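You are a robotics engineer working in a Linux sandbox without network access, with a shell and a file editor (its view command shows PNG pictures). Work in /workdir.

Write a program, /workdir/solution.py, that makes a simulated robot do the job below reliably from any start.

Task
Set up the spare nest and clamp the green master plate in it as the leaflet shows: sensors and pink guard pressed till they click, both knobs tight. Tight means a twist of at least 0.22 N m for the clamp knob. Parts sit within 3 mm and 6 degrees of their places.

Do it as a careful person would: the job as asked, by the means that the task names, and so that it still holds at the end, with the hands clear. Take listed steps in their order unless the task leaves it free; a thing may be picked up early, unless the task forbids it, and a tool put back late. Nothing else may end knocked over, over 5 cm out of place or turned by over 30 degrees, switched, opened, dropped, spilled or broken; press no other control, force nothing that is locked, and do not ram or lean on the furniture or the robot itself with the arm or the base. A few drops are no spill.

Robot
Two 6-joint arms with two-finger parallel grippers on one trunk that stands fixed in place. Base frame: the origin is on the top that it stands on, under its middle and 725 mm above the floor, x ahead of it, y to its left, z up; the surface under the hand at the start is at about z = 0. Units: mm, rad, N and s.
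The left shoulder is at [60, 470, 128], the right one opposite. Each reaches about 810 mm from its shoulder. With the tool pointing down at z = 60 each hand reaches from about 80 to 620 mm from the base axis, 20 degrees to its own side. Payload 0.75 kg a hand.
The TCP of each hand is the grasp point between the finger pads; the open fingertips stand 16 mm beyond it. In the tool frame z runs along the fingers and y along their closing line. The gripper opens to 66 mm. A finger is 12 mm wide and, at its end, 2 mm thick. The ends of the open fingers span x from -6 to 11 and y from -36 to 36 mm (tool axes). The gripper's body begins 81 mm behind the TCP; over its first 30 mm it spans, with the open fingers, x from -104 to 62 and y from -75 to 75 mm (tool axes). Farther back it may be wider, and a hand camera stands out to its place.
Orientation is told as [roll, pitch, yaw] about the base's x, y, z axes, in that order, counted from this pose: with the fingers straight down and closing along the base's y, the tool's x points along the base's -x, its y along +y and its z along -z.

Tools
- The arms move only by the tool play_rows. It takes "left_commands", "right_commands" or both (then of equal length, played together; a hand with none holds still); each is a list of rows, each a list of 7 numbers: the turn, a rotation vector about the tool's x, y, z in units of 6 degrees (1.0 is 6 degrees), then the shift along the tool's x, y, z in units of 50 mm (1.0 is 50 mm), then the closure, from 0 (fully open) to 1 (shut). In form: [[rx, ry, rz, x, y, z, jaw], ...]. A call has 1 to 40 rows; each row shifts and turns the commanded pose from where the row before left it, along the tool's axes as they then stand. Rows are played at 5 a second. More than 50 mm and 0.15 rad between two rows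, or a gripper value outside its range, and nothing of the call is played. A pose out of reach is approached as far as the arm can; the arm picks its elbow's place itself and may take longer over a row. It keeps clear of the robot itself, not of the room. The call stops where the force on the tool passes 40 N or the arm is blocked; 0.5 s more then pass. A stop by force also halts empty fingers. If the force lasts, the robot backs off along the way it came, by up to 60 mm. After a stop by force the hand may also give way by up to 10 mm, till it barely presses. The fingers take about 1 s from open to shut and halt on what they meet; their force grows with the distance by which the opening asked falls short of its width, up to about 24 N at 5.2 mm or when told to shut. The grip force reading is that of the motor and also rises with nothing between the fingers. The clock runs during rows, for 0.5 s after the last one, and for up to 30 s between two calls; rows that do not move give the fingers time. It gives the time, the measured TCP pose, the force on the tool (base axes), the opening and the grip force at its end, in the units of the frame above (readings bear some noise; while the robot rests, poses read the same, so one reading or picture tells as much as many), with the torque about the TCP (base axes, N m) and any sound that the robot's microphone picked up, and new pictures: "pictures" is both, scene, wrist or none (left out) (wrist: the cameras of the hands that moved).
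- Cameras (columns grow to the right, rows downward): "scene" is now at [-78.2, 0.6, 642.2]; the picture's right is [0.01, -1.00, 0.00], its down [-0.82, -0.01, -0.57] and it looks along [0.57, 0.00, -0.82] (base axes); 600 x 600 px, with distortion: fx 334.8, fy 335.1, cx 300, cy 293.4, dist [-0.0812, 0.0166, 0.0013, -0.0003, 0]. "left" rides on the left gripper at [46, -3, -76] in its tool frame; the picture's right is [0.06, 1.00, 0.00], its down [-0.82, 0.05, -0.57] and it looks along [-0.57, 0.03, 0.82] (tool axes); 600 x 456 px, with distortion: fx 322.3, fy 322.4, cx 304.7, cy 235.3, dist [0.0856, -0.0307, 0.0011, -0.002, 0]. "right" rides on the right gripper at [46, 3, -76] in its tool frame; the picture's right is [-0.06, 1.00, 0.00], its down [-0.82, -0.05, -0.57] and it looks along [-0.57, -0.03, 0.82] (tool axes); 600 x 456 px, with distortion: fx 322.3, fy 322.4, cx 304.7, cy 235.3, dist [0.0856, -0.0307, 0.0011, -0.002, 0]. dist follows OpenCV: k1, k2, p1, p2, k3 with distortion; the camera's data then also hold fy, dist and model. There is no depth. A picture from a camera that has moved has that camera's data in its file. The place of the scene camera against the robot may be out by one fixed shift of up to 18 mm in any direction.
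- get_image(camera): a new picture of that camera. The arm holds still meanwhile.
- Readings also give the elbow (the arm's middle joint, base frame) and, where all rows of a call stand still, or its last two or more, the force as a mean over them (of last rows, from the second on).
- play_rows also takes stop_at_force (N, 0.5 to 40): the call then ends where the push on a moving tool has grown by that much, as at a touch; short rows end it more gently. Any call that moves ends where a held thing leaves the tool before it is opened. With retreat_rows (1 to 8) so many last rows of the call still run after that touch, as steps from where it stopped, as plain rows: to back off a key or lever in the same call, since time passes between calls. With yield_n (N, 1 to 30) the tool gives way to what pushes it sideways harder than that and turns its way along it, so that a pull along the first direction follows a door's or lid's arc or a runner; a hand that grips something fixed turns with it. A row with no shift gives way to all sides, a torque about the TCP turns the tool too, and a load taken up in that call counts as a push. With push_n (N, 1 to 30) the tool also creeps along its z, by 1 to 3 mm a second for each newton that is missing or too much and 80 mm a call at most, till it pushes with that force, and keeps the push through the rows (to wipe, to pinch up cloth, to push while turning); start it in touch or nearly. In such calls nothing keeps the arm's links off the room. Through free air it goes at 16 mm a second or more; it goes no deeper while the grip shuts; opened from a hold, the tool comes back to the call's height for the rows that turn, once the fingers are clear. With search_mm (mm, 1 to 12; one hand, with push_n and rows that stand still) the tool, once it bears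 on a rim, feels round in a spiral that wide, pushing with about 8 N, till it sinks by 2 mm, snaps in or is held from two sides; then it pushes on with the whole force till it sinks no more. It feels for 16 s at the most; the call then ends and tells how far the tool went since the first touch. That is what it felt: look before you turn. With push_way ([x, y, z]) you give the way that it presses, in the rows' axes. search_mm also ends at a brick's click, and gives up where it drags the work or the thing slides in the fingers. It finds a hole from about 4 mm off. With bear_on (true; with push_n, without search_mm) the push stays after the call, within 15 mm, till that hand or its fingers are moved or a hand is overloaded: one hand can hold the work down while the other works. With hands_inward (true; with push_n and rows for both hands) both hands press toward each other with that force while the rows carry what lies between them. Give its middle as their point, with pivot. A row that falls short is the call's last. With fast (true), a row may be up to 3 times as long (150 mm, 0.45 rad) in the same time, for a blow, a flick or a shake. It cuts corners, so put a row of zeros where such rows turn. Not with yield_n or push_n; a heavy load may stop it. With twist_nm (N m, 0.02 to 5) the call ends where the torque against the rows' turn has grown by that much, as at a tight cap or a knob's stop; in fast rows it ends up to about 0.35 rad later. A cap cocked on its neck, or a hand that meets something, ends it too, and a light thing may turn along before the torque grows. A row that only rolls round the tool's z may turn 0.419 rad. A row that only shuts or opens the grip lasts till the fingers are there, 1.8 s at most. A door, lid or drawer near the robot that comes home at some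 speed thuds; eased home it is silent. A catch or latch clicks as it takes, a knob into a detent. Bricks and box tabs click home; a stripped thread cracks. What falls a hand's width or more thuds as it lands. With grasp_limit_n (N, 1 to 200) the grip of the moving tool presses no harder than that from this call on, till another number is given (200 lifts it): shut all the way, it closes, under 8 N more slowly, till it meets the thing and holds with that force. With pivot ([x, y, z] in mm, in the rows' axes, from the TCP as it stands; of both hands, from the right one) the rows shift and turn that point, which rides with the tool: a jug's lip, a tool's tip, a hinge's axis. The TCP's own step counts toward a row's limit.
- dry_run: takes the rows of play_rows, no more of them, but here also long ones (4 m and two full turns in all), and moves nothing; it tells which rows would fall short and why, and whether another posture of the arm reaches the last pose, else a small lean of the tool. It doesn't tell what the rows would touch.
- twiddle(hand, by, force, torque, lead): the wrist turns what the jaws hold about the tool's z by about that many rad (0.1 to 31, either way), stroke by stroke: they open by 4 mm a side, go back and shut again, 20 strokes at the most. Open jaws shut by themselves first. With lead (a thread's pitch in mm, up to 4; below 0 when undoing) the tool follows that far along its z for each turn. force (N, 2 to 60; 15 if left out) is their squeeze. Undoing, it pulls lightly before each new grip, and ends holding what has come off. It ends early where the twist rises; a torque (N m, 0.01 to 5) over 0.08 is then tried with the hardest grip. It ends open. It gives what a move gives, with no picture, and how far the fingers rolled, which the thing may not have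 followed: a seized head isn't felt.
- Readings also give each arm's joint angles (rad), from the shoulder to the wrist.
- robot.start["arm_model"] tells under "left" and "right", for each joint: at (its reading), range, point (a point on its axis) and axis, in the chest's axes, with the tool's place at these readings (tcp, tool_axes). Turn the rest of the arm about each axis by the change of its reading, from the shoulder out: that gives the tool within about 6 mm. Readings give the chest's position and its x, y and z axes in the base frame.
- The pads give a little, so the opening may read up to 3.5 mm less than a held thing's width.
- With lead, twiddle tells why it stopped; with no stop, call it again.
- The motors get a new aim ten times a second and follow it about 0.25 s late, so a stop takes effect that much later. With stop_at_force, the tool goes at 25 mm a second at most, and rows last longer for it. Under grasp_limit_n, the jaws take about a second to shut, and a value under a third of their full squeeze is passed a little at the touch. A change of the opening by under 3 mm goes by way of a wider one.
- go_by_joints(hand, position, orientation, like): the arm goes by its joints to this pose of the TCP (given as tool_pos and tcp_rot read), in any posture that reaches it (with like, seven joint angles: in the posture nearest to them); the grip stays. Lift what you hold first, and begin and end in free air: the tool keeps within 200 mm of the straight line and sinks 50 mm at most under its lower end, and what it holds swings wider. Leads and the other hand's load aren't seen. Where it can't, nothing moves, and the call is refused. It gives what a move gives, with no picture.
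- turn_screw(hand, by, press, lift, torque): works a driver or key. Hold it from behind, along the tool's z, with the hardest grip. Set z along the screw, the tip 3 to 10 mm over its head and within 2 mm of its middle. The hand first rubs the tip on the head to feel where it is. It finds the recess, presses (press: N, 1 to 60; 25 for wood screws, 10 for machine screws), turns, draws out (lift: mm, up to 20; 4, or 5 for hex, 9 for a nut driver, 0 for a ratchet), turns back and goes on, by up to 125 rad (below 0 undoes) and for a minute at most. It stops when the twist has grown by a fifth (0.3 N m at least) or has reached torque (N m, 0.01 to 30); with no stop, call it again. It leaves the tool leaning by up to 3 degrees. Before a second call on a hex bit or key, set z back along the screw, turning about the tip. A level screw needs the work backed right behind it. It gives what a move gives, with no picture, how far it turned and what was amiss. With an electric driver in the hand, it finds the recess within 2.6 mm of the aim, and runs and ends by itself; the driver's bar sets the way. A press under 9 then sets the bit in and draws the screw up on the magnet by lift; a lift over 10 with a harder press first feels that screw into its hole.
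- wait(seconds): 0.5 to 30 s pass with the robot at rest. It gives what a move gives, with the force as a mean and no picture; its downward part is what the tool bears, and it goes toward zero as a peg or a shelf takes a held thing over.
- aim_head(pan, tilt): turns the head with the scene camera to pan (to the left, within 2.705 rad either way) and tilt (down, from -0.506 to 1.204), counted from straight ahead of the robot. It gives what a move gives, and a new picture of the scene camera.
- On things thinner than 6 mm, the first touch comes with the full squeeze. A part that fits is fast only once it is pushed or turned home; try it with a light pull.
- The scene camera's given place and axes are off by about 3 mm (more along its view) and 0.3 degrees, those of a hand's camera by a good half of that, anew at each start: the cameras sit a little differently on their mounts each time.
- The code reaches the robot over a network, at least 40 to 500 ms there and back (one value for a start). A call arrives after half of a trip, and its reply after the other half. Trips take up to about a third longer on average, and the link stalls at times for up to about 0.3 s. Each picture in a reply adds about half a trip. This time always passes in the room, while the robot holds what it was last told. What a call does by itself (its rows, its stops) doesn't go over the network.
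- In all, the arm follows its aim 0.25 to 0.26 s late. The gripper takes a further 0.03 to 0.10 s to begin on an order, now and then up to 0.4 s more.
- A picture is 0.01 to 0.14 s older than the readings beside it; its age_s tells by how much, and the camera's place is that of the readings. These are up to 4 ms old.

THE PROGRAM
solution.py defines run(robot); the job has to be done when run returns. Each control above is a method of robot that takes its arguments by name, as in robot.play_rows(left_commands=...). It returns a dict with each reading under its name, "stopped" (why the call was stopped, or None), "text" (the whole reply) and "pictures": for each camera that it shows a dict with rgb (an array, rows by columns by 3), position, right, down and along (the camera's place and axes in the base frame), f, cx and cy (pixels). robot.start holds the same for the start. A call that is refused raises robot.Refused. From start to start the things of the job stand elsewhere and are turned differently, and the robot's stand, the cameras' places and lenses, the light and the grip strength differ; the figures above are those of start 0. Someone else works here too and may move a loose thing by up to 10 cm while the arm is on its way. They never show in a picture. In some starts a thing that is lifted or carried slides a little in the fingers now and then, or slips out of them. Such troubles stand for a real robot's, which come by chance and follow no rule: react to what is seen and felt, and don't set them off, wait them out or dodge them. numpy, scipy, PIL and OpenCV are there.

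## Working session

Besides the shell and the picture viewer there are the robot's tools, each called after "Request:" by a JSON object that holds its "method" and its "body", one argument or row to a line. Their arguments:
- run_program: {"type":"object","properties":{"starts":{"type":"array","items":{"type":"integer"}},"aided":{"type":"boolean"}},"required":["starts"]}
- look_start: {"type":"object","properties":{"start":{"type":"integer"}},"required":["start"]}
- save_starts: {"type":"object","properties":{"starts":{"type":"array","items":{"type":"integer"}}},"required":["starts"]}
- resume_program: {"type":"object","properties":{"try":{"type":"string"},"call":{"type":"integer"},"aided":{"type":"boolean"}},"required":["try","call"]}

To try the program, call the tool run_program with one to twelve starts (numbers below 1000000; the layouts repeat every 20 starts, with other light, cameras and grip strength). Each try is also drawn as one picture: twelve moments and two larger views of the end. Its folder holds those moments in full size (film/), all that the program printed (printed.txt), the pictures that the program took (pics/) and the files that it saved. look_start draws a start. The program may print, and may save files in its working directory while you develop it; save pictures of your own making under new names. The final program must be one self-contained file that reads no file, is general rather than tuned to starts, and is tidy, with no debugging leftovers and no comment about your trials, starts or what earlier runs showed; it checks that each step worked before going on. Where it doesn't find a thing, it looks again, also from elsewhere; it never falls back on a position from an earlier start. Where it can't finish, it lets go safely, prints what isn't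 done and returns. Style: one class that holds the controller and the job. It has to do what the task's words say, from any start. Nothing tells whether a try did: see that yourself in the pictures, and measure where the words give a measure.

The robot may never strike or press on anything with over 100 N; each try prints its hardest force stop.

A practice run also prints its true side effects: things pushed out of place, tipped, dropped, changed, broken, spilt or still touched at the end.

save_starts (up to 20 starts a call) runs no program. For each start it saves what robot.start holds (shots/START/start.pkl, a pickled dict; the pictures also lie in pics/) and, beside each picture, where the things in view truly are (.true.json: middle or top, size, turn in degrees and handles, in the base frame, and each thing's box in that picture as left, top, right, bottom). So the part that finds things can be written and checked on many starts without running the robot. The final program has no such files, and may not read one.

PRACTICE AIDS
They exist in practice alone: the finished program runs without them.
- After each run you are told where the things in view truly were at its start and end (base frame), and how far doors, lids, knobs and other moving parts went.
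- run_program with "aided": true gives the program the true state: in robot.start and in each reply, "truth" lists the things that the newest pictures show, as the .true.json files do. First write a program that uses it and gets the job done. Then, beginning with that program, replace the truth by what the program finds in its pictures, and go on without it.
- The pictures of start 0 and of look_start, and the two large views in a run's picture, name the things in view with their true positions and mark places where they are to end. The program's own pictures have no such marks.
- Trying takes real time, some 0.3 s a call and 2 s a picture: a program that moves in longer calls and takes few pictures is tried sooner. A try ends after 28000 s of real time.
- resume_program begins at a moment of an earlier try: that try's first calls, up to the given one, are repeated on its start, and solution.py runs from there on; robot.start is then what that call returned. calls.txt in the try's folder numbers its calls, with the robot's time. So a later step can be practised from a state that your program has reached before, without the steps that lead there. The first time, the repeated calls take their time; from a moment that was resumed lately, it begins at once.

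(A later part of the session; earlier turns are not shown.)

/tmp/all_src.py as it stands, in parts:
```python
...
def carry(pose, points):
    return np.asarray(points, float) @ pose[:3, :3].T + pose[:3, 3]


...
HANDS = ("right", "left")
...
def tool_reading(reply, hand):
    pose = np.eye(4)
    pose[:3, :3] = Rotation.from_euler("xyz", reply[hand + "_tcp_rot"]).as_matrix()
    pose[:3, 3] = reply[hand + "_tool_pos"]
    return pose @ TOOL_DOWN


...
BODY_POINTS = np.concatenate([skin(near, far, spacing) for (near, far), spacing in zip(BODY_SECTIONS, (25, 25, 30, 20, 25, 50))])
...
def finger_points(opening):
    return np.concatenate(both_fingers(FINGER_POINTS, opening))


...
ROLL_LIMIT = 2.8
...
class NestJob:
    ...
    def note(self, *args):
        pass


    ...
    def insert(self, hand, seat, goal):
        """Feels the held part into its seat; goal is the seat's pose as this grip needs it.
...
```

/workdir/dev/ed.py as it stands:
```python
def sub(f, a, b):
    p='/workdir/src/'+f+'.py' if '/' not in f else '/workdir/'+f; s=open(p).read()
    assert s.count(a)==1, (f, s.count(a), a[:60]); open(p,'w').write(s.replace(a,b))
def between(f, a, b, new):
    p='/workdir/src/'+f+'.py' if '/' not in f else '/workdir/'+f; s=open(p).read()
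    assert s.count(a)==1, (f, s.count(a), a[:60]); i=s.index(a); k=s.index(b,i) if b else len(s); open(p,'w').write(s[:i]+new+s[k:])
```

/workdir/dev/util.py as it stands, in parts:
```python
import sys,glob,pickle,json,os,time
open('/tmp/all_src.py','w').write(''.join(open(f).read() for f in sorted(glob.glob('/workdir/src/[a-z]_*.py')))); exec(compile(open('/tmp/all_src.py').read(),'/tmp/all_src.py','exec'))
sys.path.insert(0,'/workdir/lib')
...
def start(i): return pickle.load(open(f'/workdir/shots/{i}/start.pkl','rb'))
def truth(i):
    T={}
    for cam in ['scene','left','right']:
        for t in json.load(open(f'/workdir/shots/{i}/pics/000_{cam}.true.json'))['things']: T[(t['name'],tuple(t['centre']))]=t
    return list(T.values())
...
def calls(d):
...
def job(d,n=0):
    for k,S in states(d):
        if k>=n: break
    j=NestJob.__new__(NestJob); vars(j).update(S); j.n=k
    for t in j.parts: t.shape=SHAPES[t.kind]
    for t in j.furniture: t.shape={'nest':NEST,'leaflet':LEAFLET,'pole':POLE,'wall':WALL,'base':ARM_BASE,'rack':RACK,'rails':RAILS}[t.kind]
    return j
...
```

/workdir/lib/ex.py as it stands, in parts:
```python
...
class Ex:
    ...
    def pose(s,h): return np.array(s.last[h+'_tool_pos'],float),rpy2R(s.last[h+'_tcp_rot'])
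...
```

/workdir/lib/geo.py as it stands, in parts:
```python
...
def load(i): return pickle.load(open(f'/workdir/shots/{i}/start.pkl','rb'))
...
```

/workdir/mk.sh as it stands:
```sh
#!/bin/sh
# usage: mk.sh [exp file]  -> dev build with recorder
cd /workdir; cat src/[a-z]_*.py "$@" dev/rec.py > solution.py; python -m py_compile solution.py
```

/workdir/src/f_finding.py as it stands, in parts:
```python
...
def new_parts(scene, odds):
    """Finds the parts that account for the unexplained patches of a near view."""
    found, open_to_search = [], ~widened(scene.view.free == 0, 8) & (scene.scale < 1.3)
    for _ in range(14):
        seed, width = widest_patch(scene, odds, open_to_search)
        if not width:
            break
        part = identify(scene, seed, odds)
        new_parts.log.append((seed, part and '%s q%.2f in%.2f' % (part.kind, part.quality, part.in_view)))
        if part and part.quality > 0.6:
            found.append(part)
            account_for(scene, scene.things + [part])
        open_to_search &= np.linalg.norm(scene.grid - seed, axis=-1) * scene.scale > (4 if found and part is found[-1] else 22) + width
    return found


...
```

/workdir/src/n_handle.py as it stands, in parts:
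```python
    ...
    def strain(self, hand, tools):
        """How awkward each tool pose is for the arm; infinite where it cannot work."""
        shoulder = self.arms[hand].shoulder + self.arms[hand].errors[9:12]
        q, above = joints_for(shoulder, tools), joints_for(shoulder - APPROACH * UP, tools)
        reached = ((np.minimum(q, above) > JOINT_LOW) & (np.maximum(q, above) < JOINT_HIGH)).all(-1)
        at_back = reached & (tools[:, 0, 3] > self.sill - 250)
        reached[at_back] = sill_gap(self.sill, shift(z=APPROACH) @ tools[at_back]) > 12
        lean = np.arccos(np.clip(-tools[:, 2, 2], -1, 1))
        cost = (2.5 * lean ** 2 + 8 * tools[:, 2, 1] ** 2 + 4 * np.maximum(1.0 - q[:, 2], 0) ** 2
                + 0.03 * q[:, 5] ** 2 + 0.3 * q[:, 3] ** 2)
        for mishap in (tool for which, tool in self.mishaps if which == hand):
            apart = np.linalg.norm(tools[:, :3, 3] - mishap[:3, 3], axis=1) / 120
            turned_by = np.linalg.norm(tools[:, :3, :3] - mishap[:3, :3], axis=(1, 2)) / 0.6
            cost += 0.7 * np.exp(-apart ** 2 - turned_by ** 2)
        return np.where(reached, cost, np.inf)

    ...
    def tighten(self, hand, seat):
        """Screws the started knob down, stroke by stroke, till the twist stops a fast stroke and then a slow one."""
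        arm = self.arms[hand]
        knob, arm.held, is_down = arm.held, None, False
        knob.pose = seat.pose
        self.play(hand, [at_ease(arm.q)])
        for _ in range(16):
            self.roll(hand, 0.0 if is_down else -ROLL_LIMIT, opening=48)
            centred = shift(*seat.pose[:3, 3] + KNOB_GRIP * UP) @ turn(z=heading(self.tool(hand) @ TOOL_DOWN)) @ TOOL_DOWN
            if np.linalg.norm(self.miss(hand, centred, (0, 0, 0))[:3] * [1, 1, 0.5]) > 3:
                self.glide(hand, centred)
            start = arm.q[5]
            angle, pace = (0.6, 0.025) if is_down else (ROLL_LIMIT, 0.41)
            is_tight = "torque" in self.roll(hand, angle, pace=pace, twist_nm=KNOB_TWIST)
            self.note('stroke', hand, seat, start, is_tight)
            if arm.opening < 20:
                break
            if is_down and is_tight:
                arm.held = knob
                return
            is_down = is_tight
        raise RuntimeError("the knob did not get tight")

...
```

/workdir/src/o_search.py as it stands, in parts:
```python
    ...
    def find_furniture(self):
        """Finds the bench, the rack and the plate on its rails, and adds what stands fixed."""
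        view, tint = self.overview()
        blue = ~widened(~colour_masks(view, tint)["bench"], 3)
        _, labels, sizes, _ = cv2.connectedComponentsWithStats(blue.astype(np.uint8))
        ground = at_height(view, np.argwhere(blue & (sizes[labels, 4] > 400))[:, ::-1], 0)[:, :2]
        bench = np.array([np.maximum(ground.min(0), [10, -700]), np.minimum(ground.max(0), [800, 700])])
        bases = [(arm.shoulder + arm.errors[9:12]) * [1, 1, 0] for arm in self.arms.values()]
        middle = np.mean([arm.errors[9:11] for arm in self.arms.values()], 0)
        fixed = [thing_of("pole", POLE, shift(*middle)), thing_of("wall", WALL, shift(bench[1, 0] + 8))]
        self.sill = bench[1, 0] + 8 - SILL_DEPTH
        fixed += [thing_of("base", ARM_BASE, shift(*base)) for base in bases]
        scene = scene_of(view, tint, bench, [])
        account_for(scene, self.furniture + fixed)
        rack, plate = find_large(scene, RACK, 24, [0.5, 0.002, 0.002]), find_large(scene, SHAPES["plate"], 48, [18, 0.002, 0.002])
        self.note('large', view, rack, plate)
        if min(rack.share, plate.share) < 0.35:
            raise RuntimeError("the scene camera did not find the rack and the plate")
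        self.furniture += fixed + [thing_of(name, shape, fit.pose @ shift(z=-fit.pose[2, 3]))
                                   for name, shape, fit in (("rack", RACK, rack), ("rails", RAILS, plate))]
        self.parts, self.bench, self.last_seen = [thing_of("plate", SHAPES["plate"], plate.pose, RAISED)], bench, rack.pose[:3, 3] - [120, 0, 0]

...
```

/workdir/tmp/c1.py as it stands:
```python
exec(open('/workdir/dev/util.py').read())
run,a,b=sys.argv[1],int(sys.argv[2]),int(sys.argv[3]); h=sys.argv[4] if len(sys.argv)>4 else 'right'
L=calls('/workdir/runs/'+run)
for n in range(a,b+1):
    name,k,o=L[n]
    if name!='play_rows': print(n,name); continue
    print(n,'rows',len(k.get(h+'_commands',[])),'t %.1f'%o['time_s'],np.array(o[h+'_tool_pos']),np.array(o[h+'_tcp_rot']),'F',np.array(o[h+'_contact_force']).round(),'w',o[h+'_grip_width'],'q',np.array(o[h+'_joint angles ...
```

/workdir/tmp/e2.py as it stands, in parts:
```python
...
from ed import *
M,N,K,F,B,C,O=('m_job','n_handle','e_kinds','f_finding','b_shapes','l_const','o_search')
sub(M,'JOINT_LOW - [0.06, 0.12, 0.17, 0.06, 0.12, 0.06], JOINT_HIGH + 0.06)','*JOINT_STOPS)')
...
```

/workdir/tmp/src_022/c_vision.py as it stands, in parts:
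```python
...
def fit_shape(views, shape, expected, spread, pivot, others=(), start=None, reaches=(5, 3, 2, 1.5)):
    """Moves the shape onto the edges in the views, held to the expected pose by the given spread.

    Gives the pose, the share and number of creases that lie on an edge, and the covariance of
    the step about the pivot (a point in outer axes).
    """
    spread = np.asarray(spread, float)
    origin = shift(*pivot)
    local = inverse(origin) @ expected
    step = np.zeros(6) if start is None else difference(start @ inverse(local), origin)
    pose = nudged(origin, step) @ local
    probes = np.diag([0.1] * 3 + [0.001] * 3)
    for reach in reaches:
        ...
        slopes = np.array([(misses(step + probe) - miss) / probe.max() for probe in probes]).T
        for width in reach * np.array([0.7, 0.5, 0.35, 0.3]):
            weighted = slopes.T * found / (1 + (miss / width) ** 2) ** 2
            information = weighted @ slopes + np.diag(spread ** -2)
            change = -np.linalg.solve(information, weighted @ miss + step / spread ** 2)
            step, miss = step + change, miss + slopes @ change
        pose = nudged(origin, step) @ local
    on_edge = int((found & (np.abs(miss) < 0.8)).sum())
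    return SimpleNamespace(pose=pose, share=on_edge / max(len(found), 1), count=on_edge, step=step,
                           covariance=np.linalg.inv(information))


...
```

```bash
cd /workdir && export OMP_NUM_THREADS=1 && python - <<'E'
exec(open('/workdir/dev/util.py').read())
for i,run in ((1,'020_start101'),(5,'020_start105')):
    print([ (t['centre'],t['tilt']) for t in truth(i) if 'sensor' in t['name']], job(run,40).nest.pose[:3,3])
E
cp tmp/o_new.txt tmp/o_old.txt; cat src/a_math.py dev/rec.py
```

```text
[([451.0, -143.0, 16.0], 60)] [402.49  68.28   0.  ]
[([693.0, -316.0, 23.0], 0)] [406.57  54.85   0.  ]
"""Sets up the spare nest and clamps the master plate in it, in the order of the leaflet.

Units are mm, rad, N and s. Poses are 4 x 4 matrices. The work frame is the robot's base frame
as the scene camera sees it, with the bench at z = 0. Both arms are calibrated on the nest's own
markings, and every part is measured with the hand cameras before and after it is moved.
"""
from itertools import chain, product
from types import SimpleNamespace

import cv2
import numpy as np
from scipy.optimize import least_squares
from scipy.spatial.transform import Rotation

# ---------------------------------------------------------------------------- poses

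UP = np.array([0.0, 0.0, 1.0])


def shift(x=0.0, y=0.0, z=0.0):
    pose = np.eye(4)
    pose[:3, 3] = x, y, z
    return pose


def turn(x=0.0, y=0.0, z=0.0):
    """The pose that turns by this rotation vector."""
    pose = np.eye(4)
    pose[:3, :3] = cv2.Rodrigues(np.array([x, y, z], float))[0]
    return pose


def inverse(pose):
    back = np.eye(4)
    back[:3, :3] = pose[:3, :3].T
    back[:3, 3] = -pose[:3, 3] @ pose[:3, :3]
    return back


def carry(pose, points):
    return np.asarray(points, float) @ pose[:3, :3].T + pose[:3, 3]


def rotation_vector(matrix):
    return Rotation.from_matrix(matrix[:3, :3]).as_rotvec()


def nudged(pose, step):
    """The pose shifted by step[:3] and turned about its own origin by step[3:], in outer axes."""
    moved = turn(*step[3:]) @ pose
    moved[:3, 3] = pose[:3, 3] + step[:3]
    return moved


def difference(pose, origin):
    """The step that nudges origin to pose."""
    return np.r_[pose[:3, 3] - origin[:3, 3], rotation_vector(pose[:3, :3] @ origin[:3, :3].T)]


def unit(vector):
    return vector / (np.linalg.norm(vector, axis=-1, keepdims=True) + 1e-12)


def heading(pose):
    return np.arctan2(pose[1, 0], pose[0, 0])


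# ---------------------------------------------------------------------------- arms

HANDS = ("right", "left")
OTHER = {"right": "left", "left": "right"}
TOOL_DOWN = np.diag([-1.0, 1.0, -1.0, 1.0])
UPPER_ARM, FOREARM, HAND_LENGTH = np.array([59.5, 0.0, 300.0]), 300.0, 199.7
JOINT_LOW = np.array([-2.9, -1.6, 0.45, -2.9, 0.2, -2.9])
JOINT_HIGH = np.array([2.9, 1.15, 2.95, 2.9, 2.12, 2.9])
JOINT_STOPS = JOINT_LOW - [0.06, 0.12, 0.17, 0.06, 0.12, 0.06], JOINT_HIGH + 0.06
SMALLEST_MOVE = np.array([0.3, 3.0, 1.5, 0.5, 0.5, 0.5]) / 1000
FULL_OPENING = 66.0


def arm_frames(shoulder, q):
    """The frames of the upper arm, the forearm and the tool."""
    upper = shift(*shoulder) @ turn(z=q[0]) @ turn(y=q[1])
    fore = upper @ shift(*UPPER_ARM) @ turn(y=q[2])
    tool = fore @ shift(z=FOREARM) @ turn(z=q[3]) @ turn(y=q[4]) @ turn(z=q[5]) @ shift(z=HAND_LENGTH)
    return upper, fore, tool


def joints_for(shoulder, tool):
    """The joint angles (elbow up) for one or many tool poses; stretched where out of reach."""
    x, y, z = np.moveaxis(tool[..., :3, 3] - HAND_LENGTH * tool[..., :3, 2] - shoulder, -1, 0)
    upper, crook = np.linalg.norm(UPPER_ARM), np.arctan2(UPPER_ARM[0], UPPER_ARM[2])
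    bend = np.arccos(np.clip((x * x + y * y + z * z - upper ** 2 - FOREARM ** 2) / (2 * upper * FOREARM), -1, 1))
    waist = np.arctan2(y, x)
    pitch = np.arctan2(np.hypot(x, y), z) + bend - np.arctan2(FOREARM * np.sin(bend), upper + FOREARM * np.cos(bend))
    across = np.stack([-np.sin(waist), np.cos(waist), 0 * waist], -1)
    along = np.stack([np.cos(waist) * np.sin(pitch), np.sin(waist) * np.sin(pitch), np.cos(pitch)], -1)
    rest = np.stack([np.cross(across, along), across, along], -2) @ tool[..., :3, :3]
    return np.stack([waist, pitch - bend - crook, bend + crook, np.arctan2(rest[..., 1, 2], rest[..., 0, 2]),
                     np.arccos(np.clip(rest[..., 2, 2], -1, 1)), np.arctan2(rest[..., 2, 1], -rest[..., 2, 0])], -1)


def weight_torques(q):
    """Roughly what the arm's own weight asks of each joint, in N m."""
    hand = 0.8 * (np.sin(q[1] + q[2]) * np.cos(q[4]) + np.cos(q[1] + q[2]) * np.sin(q[4]) * np.cos(q[3]))
    elbow = 4.0 * np.sin(q[1] + q[2]) + hand
    return np.array([0, 7.1 * np.sin(q[1] + 0.196) + elbow, elbow, 0, hand, 0])


def dead_band(q):
    """By how much the command must lead each joint to move it backwards and forwards."""
    load = weight_torques(q)
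    backwards = np.array([-2, -12 - 4.2 * load[1], -15, -3.5, -4 - 6 * load[4], -2.5])
    forwards = np.array([2, 3 - 0.75 * load[1], 3, 3.5, 4 - 6 * load[4], 2.5])
    return backwards / 1000, forwards / 1000


def at_ease(q):
    """The command under which the arm stays at these joint angles and presses on nothing."""
    return q + np.mean(dead_band(q), 0)


# An arm's errors: joint zeros, bending under load, the shoulder's place, the camera's seat.
ERROR_SPREAD = np.r_[[0.03, 0.02, 0.02, 0.05, 0.05, 0.05], [0.001, 0.002, 0.005],
                     [12, 12, 8], [0.1, 0.1, 0.1], [0.003, 0.003, 0.003]]


def joint_errors(errors, q):
    return errors[:6] + np.array([0, errors[6], errors[7], 0, errors[8], 0]) * (weight_torques(q) - [0, 7, 4, 0, 0, 0])


def true_tool(shoulder, errors, q):
    return arm_frames(shoulder + errors[9:12], q + joint_errors(errors, q))[2]


def tool_reading(reply, hand):
    pose = np.eye(4)
    pose[:3, :3] = Rotation.from_euler("xyz", reply[hand + "_tcp_rot"]).as_matrix()
    pose[:3, 3] = reply[hand + "_tool_pos"]
    return pose @ TOOL_DOWN




import pickle as _pickle, time as _time, traceback as _tb
np.set_printoptions(precision=2, suppress=True, linewidth=220)
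class _Rec:
    def __init__(s, robot):
        s._r = robot; s.start = robot.start; s.Refused = robot.Refused; s.n = 0; s.last = robot.start
        s._f = open('calls.pkl', 'wb'); s._put('start', {}, robot.start)
    def _put(s, name, k, o):
        if isinstance(o, dict):
            o = dict(o); o['pictures'] = {c: {**p, 'rgb': cv2.imencode('.png', np.asarray(p['rgb']))[1] if name == 'start' else None} for c, p in (o.get('pictures') or {}).items()}
        _pickle.dump((name, k, o), s._f); s._f.flush()
    def __getattr__(s, name):
        def call(**k):
            s.n += 1
            try: o = getattr(s._r, name)(**k)
            except s.Refused as e:
                s._put(name, k, str(e)); raise
            s._put(name, k, o); s.last = {**s.last, **o}; return o
        return call
_run = run
def run(robot):
    _run(robot if 'replay' in vars(type(robot)) else _Rec(robot))
```

```bash
cd /workdir && export OMP_NUM_THREADS=1 && python tmp/c1.py 022_start143 129 141 right | cut -c1-200; grep -h "SETBACK" runs/02[012]*/notes.txt | sed 's/^[0-9]* SETBACK //; s/\[.*//; s/[0-9]\+/N/g' | sort | uniq -c | sort -rn | cut -c1-170; grep -l "near the robot" runs/*/notes.txt
```

```text
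129 rows 6 t 251.1 [200.9 -63.3  81.2] [0.01 0.03 1.62] F [ 0. -1. -7.] w 25.4 q [ 1.24  0.35  0.    1.6  -0.    1.23 -0.38]   []
130 rows 25 t 257.1 [ 197.5 -417.6  137.4] [-0.02  0.46 -0.79] F [ 1. -1. -7.] w 65.5 q [-0.04 -0.45  0.    2.39  0.29  1.57  0.69] stopped in row 24 (right hand): the arm was blocke  []
131 rows 11 t 259.9 [ 198.7 -416.9  176.6] [-0.01  0.45 -0.79] F [ 2. -0. -6.] w 65.5 q [-0.04 -0.5   0.    2.28  0.3   1.7   0.74]   []
132 rows 31 t 267.2 [ 193.1 -414.5  105.1] [-0.   -0.54  2.34] F [ 2. -0.  6.] w 65.5 q [-0.09 -0.37  0.    2.48  0.34  1.47 -2.54]   ["right hand out of reach, approached as far as the arm can: row 2
133 get_image
134 rows 7 t 268.9 [ 193.  -414.2  104.5] [-0.01 -0.54  2.35] F [0. 1. 4.] w 34.4 q [-0.09 -0.37  0.    2.48  0.35  1.46 -2.55]   ["right hand out of reach, approached as far as the arm can: row 1 (ro
135 rows 18 t 273.1 [ 194.3 -414.5   44.4] [ 0.23 -0.64  2.24] F [-1. -1.  2.] w 34.4 q [-0.03 -0.04  0.    2.48  0.31  1.32 -2.52]   []
136 rows 3 t 274.2 [ 194.3 -413.2   47.2] [ 0.19 -0.68  2.27] F [0. 0. 3.] w 34.4 q [-0.06 -0.04  0.    2.48  0.34  1.34 -2.58]   []
137 rows 9 t 276.6 [ 192.3 -412.8   36.7] [ 0.24 -0.68  2.24] F [-5.  1.  2.] w 34.4 q [-0.04  0.01  0.    2.48  0.33  1.31 -2.55]   []
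138 rows 3 t 277.8 [ 193.7 -413.2   37.9] [ 0.2  -0.7   2.25] F [-2.  0.  2.] w 34.4 q [-0.06  0.02  0.    2.48  0.34  1.32 -2.6 ]   []
139 rows 2 t 279.0 [ 193.9 -412.9   38. ] [ 0.2  -0.7   2.25] F [-3.  1.  3.] w 21.2 q [-0.07  0.02  0.    2.48  0.35  1.32 -2.6 ]   []
140 rows 6 t 280.8 [ 197.1 -412.8   87.6] [ 0.2  -0.69  2.25] F [-0. -0. -8.] w 21.2 q [-0.06 -0.13  0.    2.41  0.33  1.51 -2.52]   []
141 get_image
     87 the plate no longer lies as it did 
     43 there is no way to move the post 
     43 there is no way to move the plate 
     41 the collar no longer lies as it did 
     40 there is no way to move the pin 
     13 the right arm was stopped: stopped in row N (right hand): the force on the tool passed its limit at N N (the readings are from after the stop); the commanded pose
     11 the finger has slipped out of the fingers 
      8 the pin has slipped out of the fingers 
      8 the guard has slipped out of the fingers 
      8 the collar has slipped out of the fingers 
      7 the short block did not go into its seat 
      7 the finger no longer lies as it did 
      6 the right arm was stopped: stopped in row N (right hand): the held thing left the tool; the commanded pose is now the measured one 
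      6 the plate has slipped out of the fingers 
      6 the fingers closed to N mm on the pin 
      5 the short block no longer lies as it did 
      5 the knob has slipped out of the fingers 
      4 the pin no longer lies as it did 
      4 the medium block has slipped out of the fingers 
      4 the knob no longer lies as it did 
      3 the sensor no longer lies as it did 
      3 the sensor did not go into its seat 
      3 the medium block did not go into its seat 
      3 the fingers closed to N mm on the knob 
      2 the sensor has slipped out of the fingers 
      2 the right arm was stopped: stopped in row N (right hand): the arm was blocked (arm near the robot's body); the commanded pose is now the measured one 
      2 the post did not go into its seat 
      2 the pillar no longer lies as it did 
      2 the guard did not go into its seat 
      1 there is no way to move the finger 
      1 the short block has slipped out of the fingers 
      1 the short block does not sit in its seat 
      1 the post has slipped out of the fingers 
      1 the pin does not sit in its seat 
      1 the pin did not go into its seat 
      1 the pillar has slipped out of the fingers 
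      1 the left arm was stopped: stopped in row N (left hand): the held thing left the tool; the commanded pose is now the measured one 
      1 the guard no longer lies as it did 
      1 the fingers closed to N mm on the guard 
      1 the fingers closed to N mm on the collar 
      1 the finger does not sit in its seat 
      1 the finger did not go into its seat 
runs/015_start20/notes.txt
runs/019_start3/notes.txt
runs/019_start6/notes.txt
runs/020_start103/notes.txt
runs/022_start143/notes.txt
```

```bash
cd /workdir && export OMP_NUM_THREADS=1 && cat > tmp/r7.py <<'E'
exec(open('/workdir/dev/util.py').read())
A=[]
for d in sorted(glob.glob('/workdir/runs/01[5-9]*')+glob.glob('/workdir/runs/02*')):
    f=open(d+'/calls.pkl','rb'); n=-1; last=-9
    while True:
        try: name,a,o=pickle.load(f); n+=1
        except Exception: break
        if n==0: S={h:np.add(o["chest position"], o["arm_model"][h]["point"][1]) for h in HANDS}
        if name!='play_rows' or not isinstance(o,dict): continue
        h='left' if 'left_commands' in a else 'right'; q=np.array(o[h+'_joint angles'])[[0,1,3,4,5,6]]
        T=tool_reading(o,h); P=carry(T,np.r_[BODY_POINTS,finger_points(o[h+'_grip_width'])]); r=np.hypot(*(P[:,:2]-S[h][:2]).T)
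        bad='body' if "robot's body" in o['text'] else 'reach' if 'out of reach' in o['text'] else ''
        A.append((q[2],np.hypot(*(T[:2,3]-S[h][:2])),bool(bad),r.min()))
        if bad:
            if n>last+8: print(d[-12:],n,h,bad,q,T[:3,3].round(),'r %.0f rmin %.0f'%(A[-1][1],r.min()),P[r.argmin()].round(),'pole %.0f'%np.hypot(*P[:,:2].T).min())
            last=n
A=np.array(A); ok=A[A[:,2]==0]; print(len(A),np.percentile(ok[:,0],[99,99.9,100]),np.percentile(ok[:,1],[0,.1,1]),np.percentile(ok[:,3],[0,.1,1]))
print(np.histogram(ok[:,0],np.arange(2.2,3,.05))[0])
E
timeout 500 python tmp/r7.py | tail -40; python - <<'E'
import pickle
s=pickle.load(open('/workdir/shots/0/start.pkl','rb')); print(s['arm_model']['right']['range'])
f=open('/workdir/runs/022_start143/calls.pkl','rb')
for i in range(135):
    n,a,o=pickle.load(f)
    if i in(132,134): print([l for l in o['text'].split('\n') if 'reach' in l])
E
```

```text
/015_start20 232 right body [ 0.67  0.48  2.16 -0.1   2.07 -0.65] [ 178. -398.  104.] r 138 rmin 118 [ 146. -389.  120.] pole 330
s/019_start0 622 right body [ 0.93 -0.53  2.67 -0.1   1.02  0.63] [ 162. -361.   56.] r 150 rmin 91 [ 105. -392.  123.] pole 312
s/019_start3 185 right body [-0.   -0.42  2.41  0.29  1.52  0.66] [ 198. -413.  126.] r 149 rmin 94 [ 153. -473.  198.] pole 429
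s/019_start6 348 right body [ 0.68 -0.47  2.46  0.26  1.44  0.47] [ 136. -343.  115.] r 148 rmin 96 [ 145. -423.  179.] pole 303
020_start100 626 right body [ 1.2  -0.34  2.54 -0.32  1.26  2.58] [ 166. -359.   72.] r 154 rmin 93 [  92. -382.  140.] pole 259
020_start103 128 right body [-0.04 -0.44  2.41  0.3   1.54  0.68] [ 195. -417.  130.] r 145 rmin 88 [ 148. -474.  202.] pole 431
020_start111 605 right body [ 1.74 -0.29  2.66 -0.47  0.93  2.28] [ 106. -299.   33.] r 178 rmin 97 [  77. -374.  126.] pole 226
021_start126 398 right body [ 1.13 -0.54  2.61 -0.02  1.2  -0.53] [ 120. -351.   74.] r 133 rmin 84 [ 114. -405.  150.] pole 250
021_start135 570 right body [ 1.04 -0.45  2.55  0.01  1.33 -0.01] [ 123. -360.   82.] r 127 rmin 86 [ 103. -396.  164.] pole 283
022_start143 130 right body [-0.04 -0.45  2.39  0.29  1.57  0.69] [ 198. -418.  137.] r 147 rmin 90 [ 150. -474.  210.] pole 433
022_start149 599 left body [ 1.54 -0.45  2.81 -0.96  0.98  2.15] [201. 332.  64.] r 197 rmin 85 [120. 410. 116.] pole 284
022_start152 771 right body [ 0.53 -0.52  2.6   0.    1.18  0.53] [ 182. -397.   73.] r 142 rmin 91 [ 127. -408.  147.] pole 358
022_start158 497 right body [ 0.28 -0.46  2.66  0.06  1.02  0.45] [ 198. -421.   46.] r 146 rmin 93 [ 140. -424.  120.] pole 395
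36798 [2.58 2.74 2.82] [101.   122.13 154.87] [ 5.41 39.52 91.41]
[3932 3670  615  387  216  246  223  227  140   77   42   25   11    0    0]
[[-3.05433, 3.05433], [-1.81514, 1.22173], [0.0, 0.0], [0.03491, 3.10669], [-3.05433, 3.05433], [-1.8326, 2.19911], [-3.05433, 3.05433]]
["right hand out of reach, approached as far as the arm can: row 29 (row 29: the arm would meet the robot's body; short by 5.0 mm and 0.0 rad)"]
["right hand out of reach, approached as far as the arm can: row 1 (row 1: the arm would meet the robot's body; short by 4.0 mm and 0.0 rad)"]
```

```bash
cd /workdir && export OMP_NUM_THREADS=1 && python - <<'E'
import sys; sys.path.insert(0,'/workdir/dev')
from ed import *
sub('n_handle','''        cost = (2.5 * lean ** 2 + 8 * tools[:, 2, 1] ** 2 + 4 * np.maximum(1.0 - q[:, 2], 0) ** 2
                + 0.03 * q[:, 5] ** 2 + 0.3 * q[:, 3] ** 2)
''','''        body_radius = np.linalg.norm(tools[:, :2] @ [0, 0, -85, 1] - shoulder[:2], axis=1)
        cost = (2.5 * lean ** 2 + 8 * tools[:, 2, 1] ** 2 + 4 * np.maximum(1.0 - q[:, 2], 0) ** 2
                + 0.03 * q[:, 5] ** 2 + 0.3 * q[:, 3] ** 2 + np.clip((180 - body_radius) / 10, 0, 3))
''')
sub('c_vision','''    Gives the pose, the share and number of creases that lie on an edge, and the covariance of
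    the step about the pivot (a point in outer axes).''','''    Gives the pose, the share and number of creases that lie on an edge, and the step about the
    pivot (a point in outer axes).''')
sub('c_vision','''count=on_edge, step=step,
                           covariance=np.linalg.inv(information))''','''count=on_edge, step=step)''')
sub('n_handle','''            start = arm.q[5]
''','')
sub('n_handle',"self.note('stroke', hand, seat, start, is_tight)","self.note('stroke', hand, seat, 0.0 if is_down else -ROLL_LIMIT, is_tight)")
E
grep -n covariance src/*.py
cat > final.py <<'E'
import glob,re,ast,sys
s='\n\n\n'.join(open(f).read().strip('\n') for f in sorted(glob.glob('/workdir/src/[a-z]_*.py')))+'\n'
s=re.sub(r'\n    def note\(self, \*args\):\n        pass\n','',s)
s=''.join(l for l in s.splitlines(True) if 'self.note(' not in l and 'new_parts.log' not in l)
s=re.sub(r'\n{4,}','\n\n\n',s)
s=re.sub(r'\n\n\n(    \S)',r'\n\n\1',s)
s=re.sub(r'(\n# -{20,}[^\n]*\n)\n\n',r'\1\n',s)
open(sys.argv[1],'w').write(s)
t=ast.parse(s)
loads=[n.id for n in ast.walk(t) if isinstance(n,ast.Name) and isinstance(n.ctx,ast.Load)]+[n.attr for n in ast.walk(t) if isinstance(n,ast.Attribute) and isinstance(n.ctx,ast.Load)]
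for n in ast.walk(t):
    if isinstance(n,ast.FunctionDef):
        if n.name not in loads and n.name!='__init__': print('unused def',n.name)
        l={m.id for m in ast.walk(n) if isinstance(m,ast.Name) and isinstance(m.ctx,ast.Load)}
        for m in ast.walk(n):
            v=m.id if isinstance(m,ast.Name) and isinstance(m.ctx,ast.Store) else m.arg if isinstance(m,ast.arg) else None
            if v and v not in l and v!='_': print('unused local',n.name,v)
    if isinstance(n,ast.Name) and isinstance(n.ctx,ast.Store) and n.id not in loads and n.id!='_': print('unused name',n.id)
    if isinstance(n,ast.Attribute) and isinstance(n.ctx,ast.Store) and n.attr not in loads: print('unused attr',n.attr)
    if isinstance(n,ast.Call) and getattr(n.func,'id','')=='SimpleNamespace':
        for k in n.keywords:
            if k.arg and k.arg not in loads: print('unused field',k.arg)
print(len(s.splitlines()),'lines, longest',max(map(len,s.splitlines())))
E
python final.py tmp/final_solution.py; python -m py_compile tmp/final_solution.py; timeout 500 python dev/dry.py 3 0 6 | tail -12 | cut -c1-200
```

```text
2030 lines, longest 157
The nest is set up and the plate is clamped.
3 calls 385 rows 3353 cpu 20 moves 27
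The nest is set up and the plate is clamped.
0 calls 363 rows 3313 cpu 19 moves 25
The nest is set up and the plate is clamped.
6 calls 371 rows 3356 cpu 19 moves 26
```

```bash
cd /workdir && ./mk.sh dev/aid.py && grep -c DROPS solution.py; cp -r src tmp/src_023; df -h /workdir | tail -1
```

```text
0
/dev/vda        252G  5.3G   76G   7% /
```

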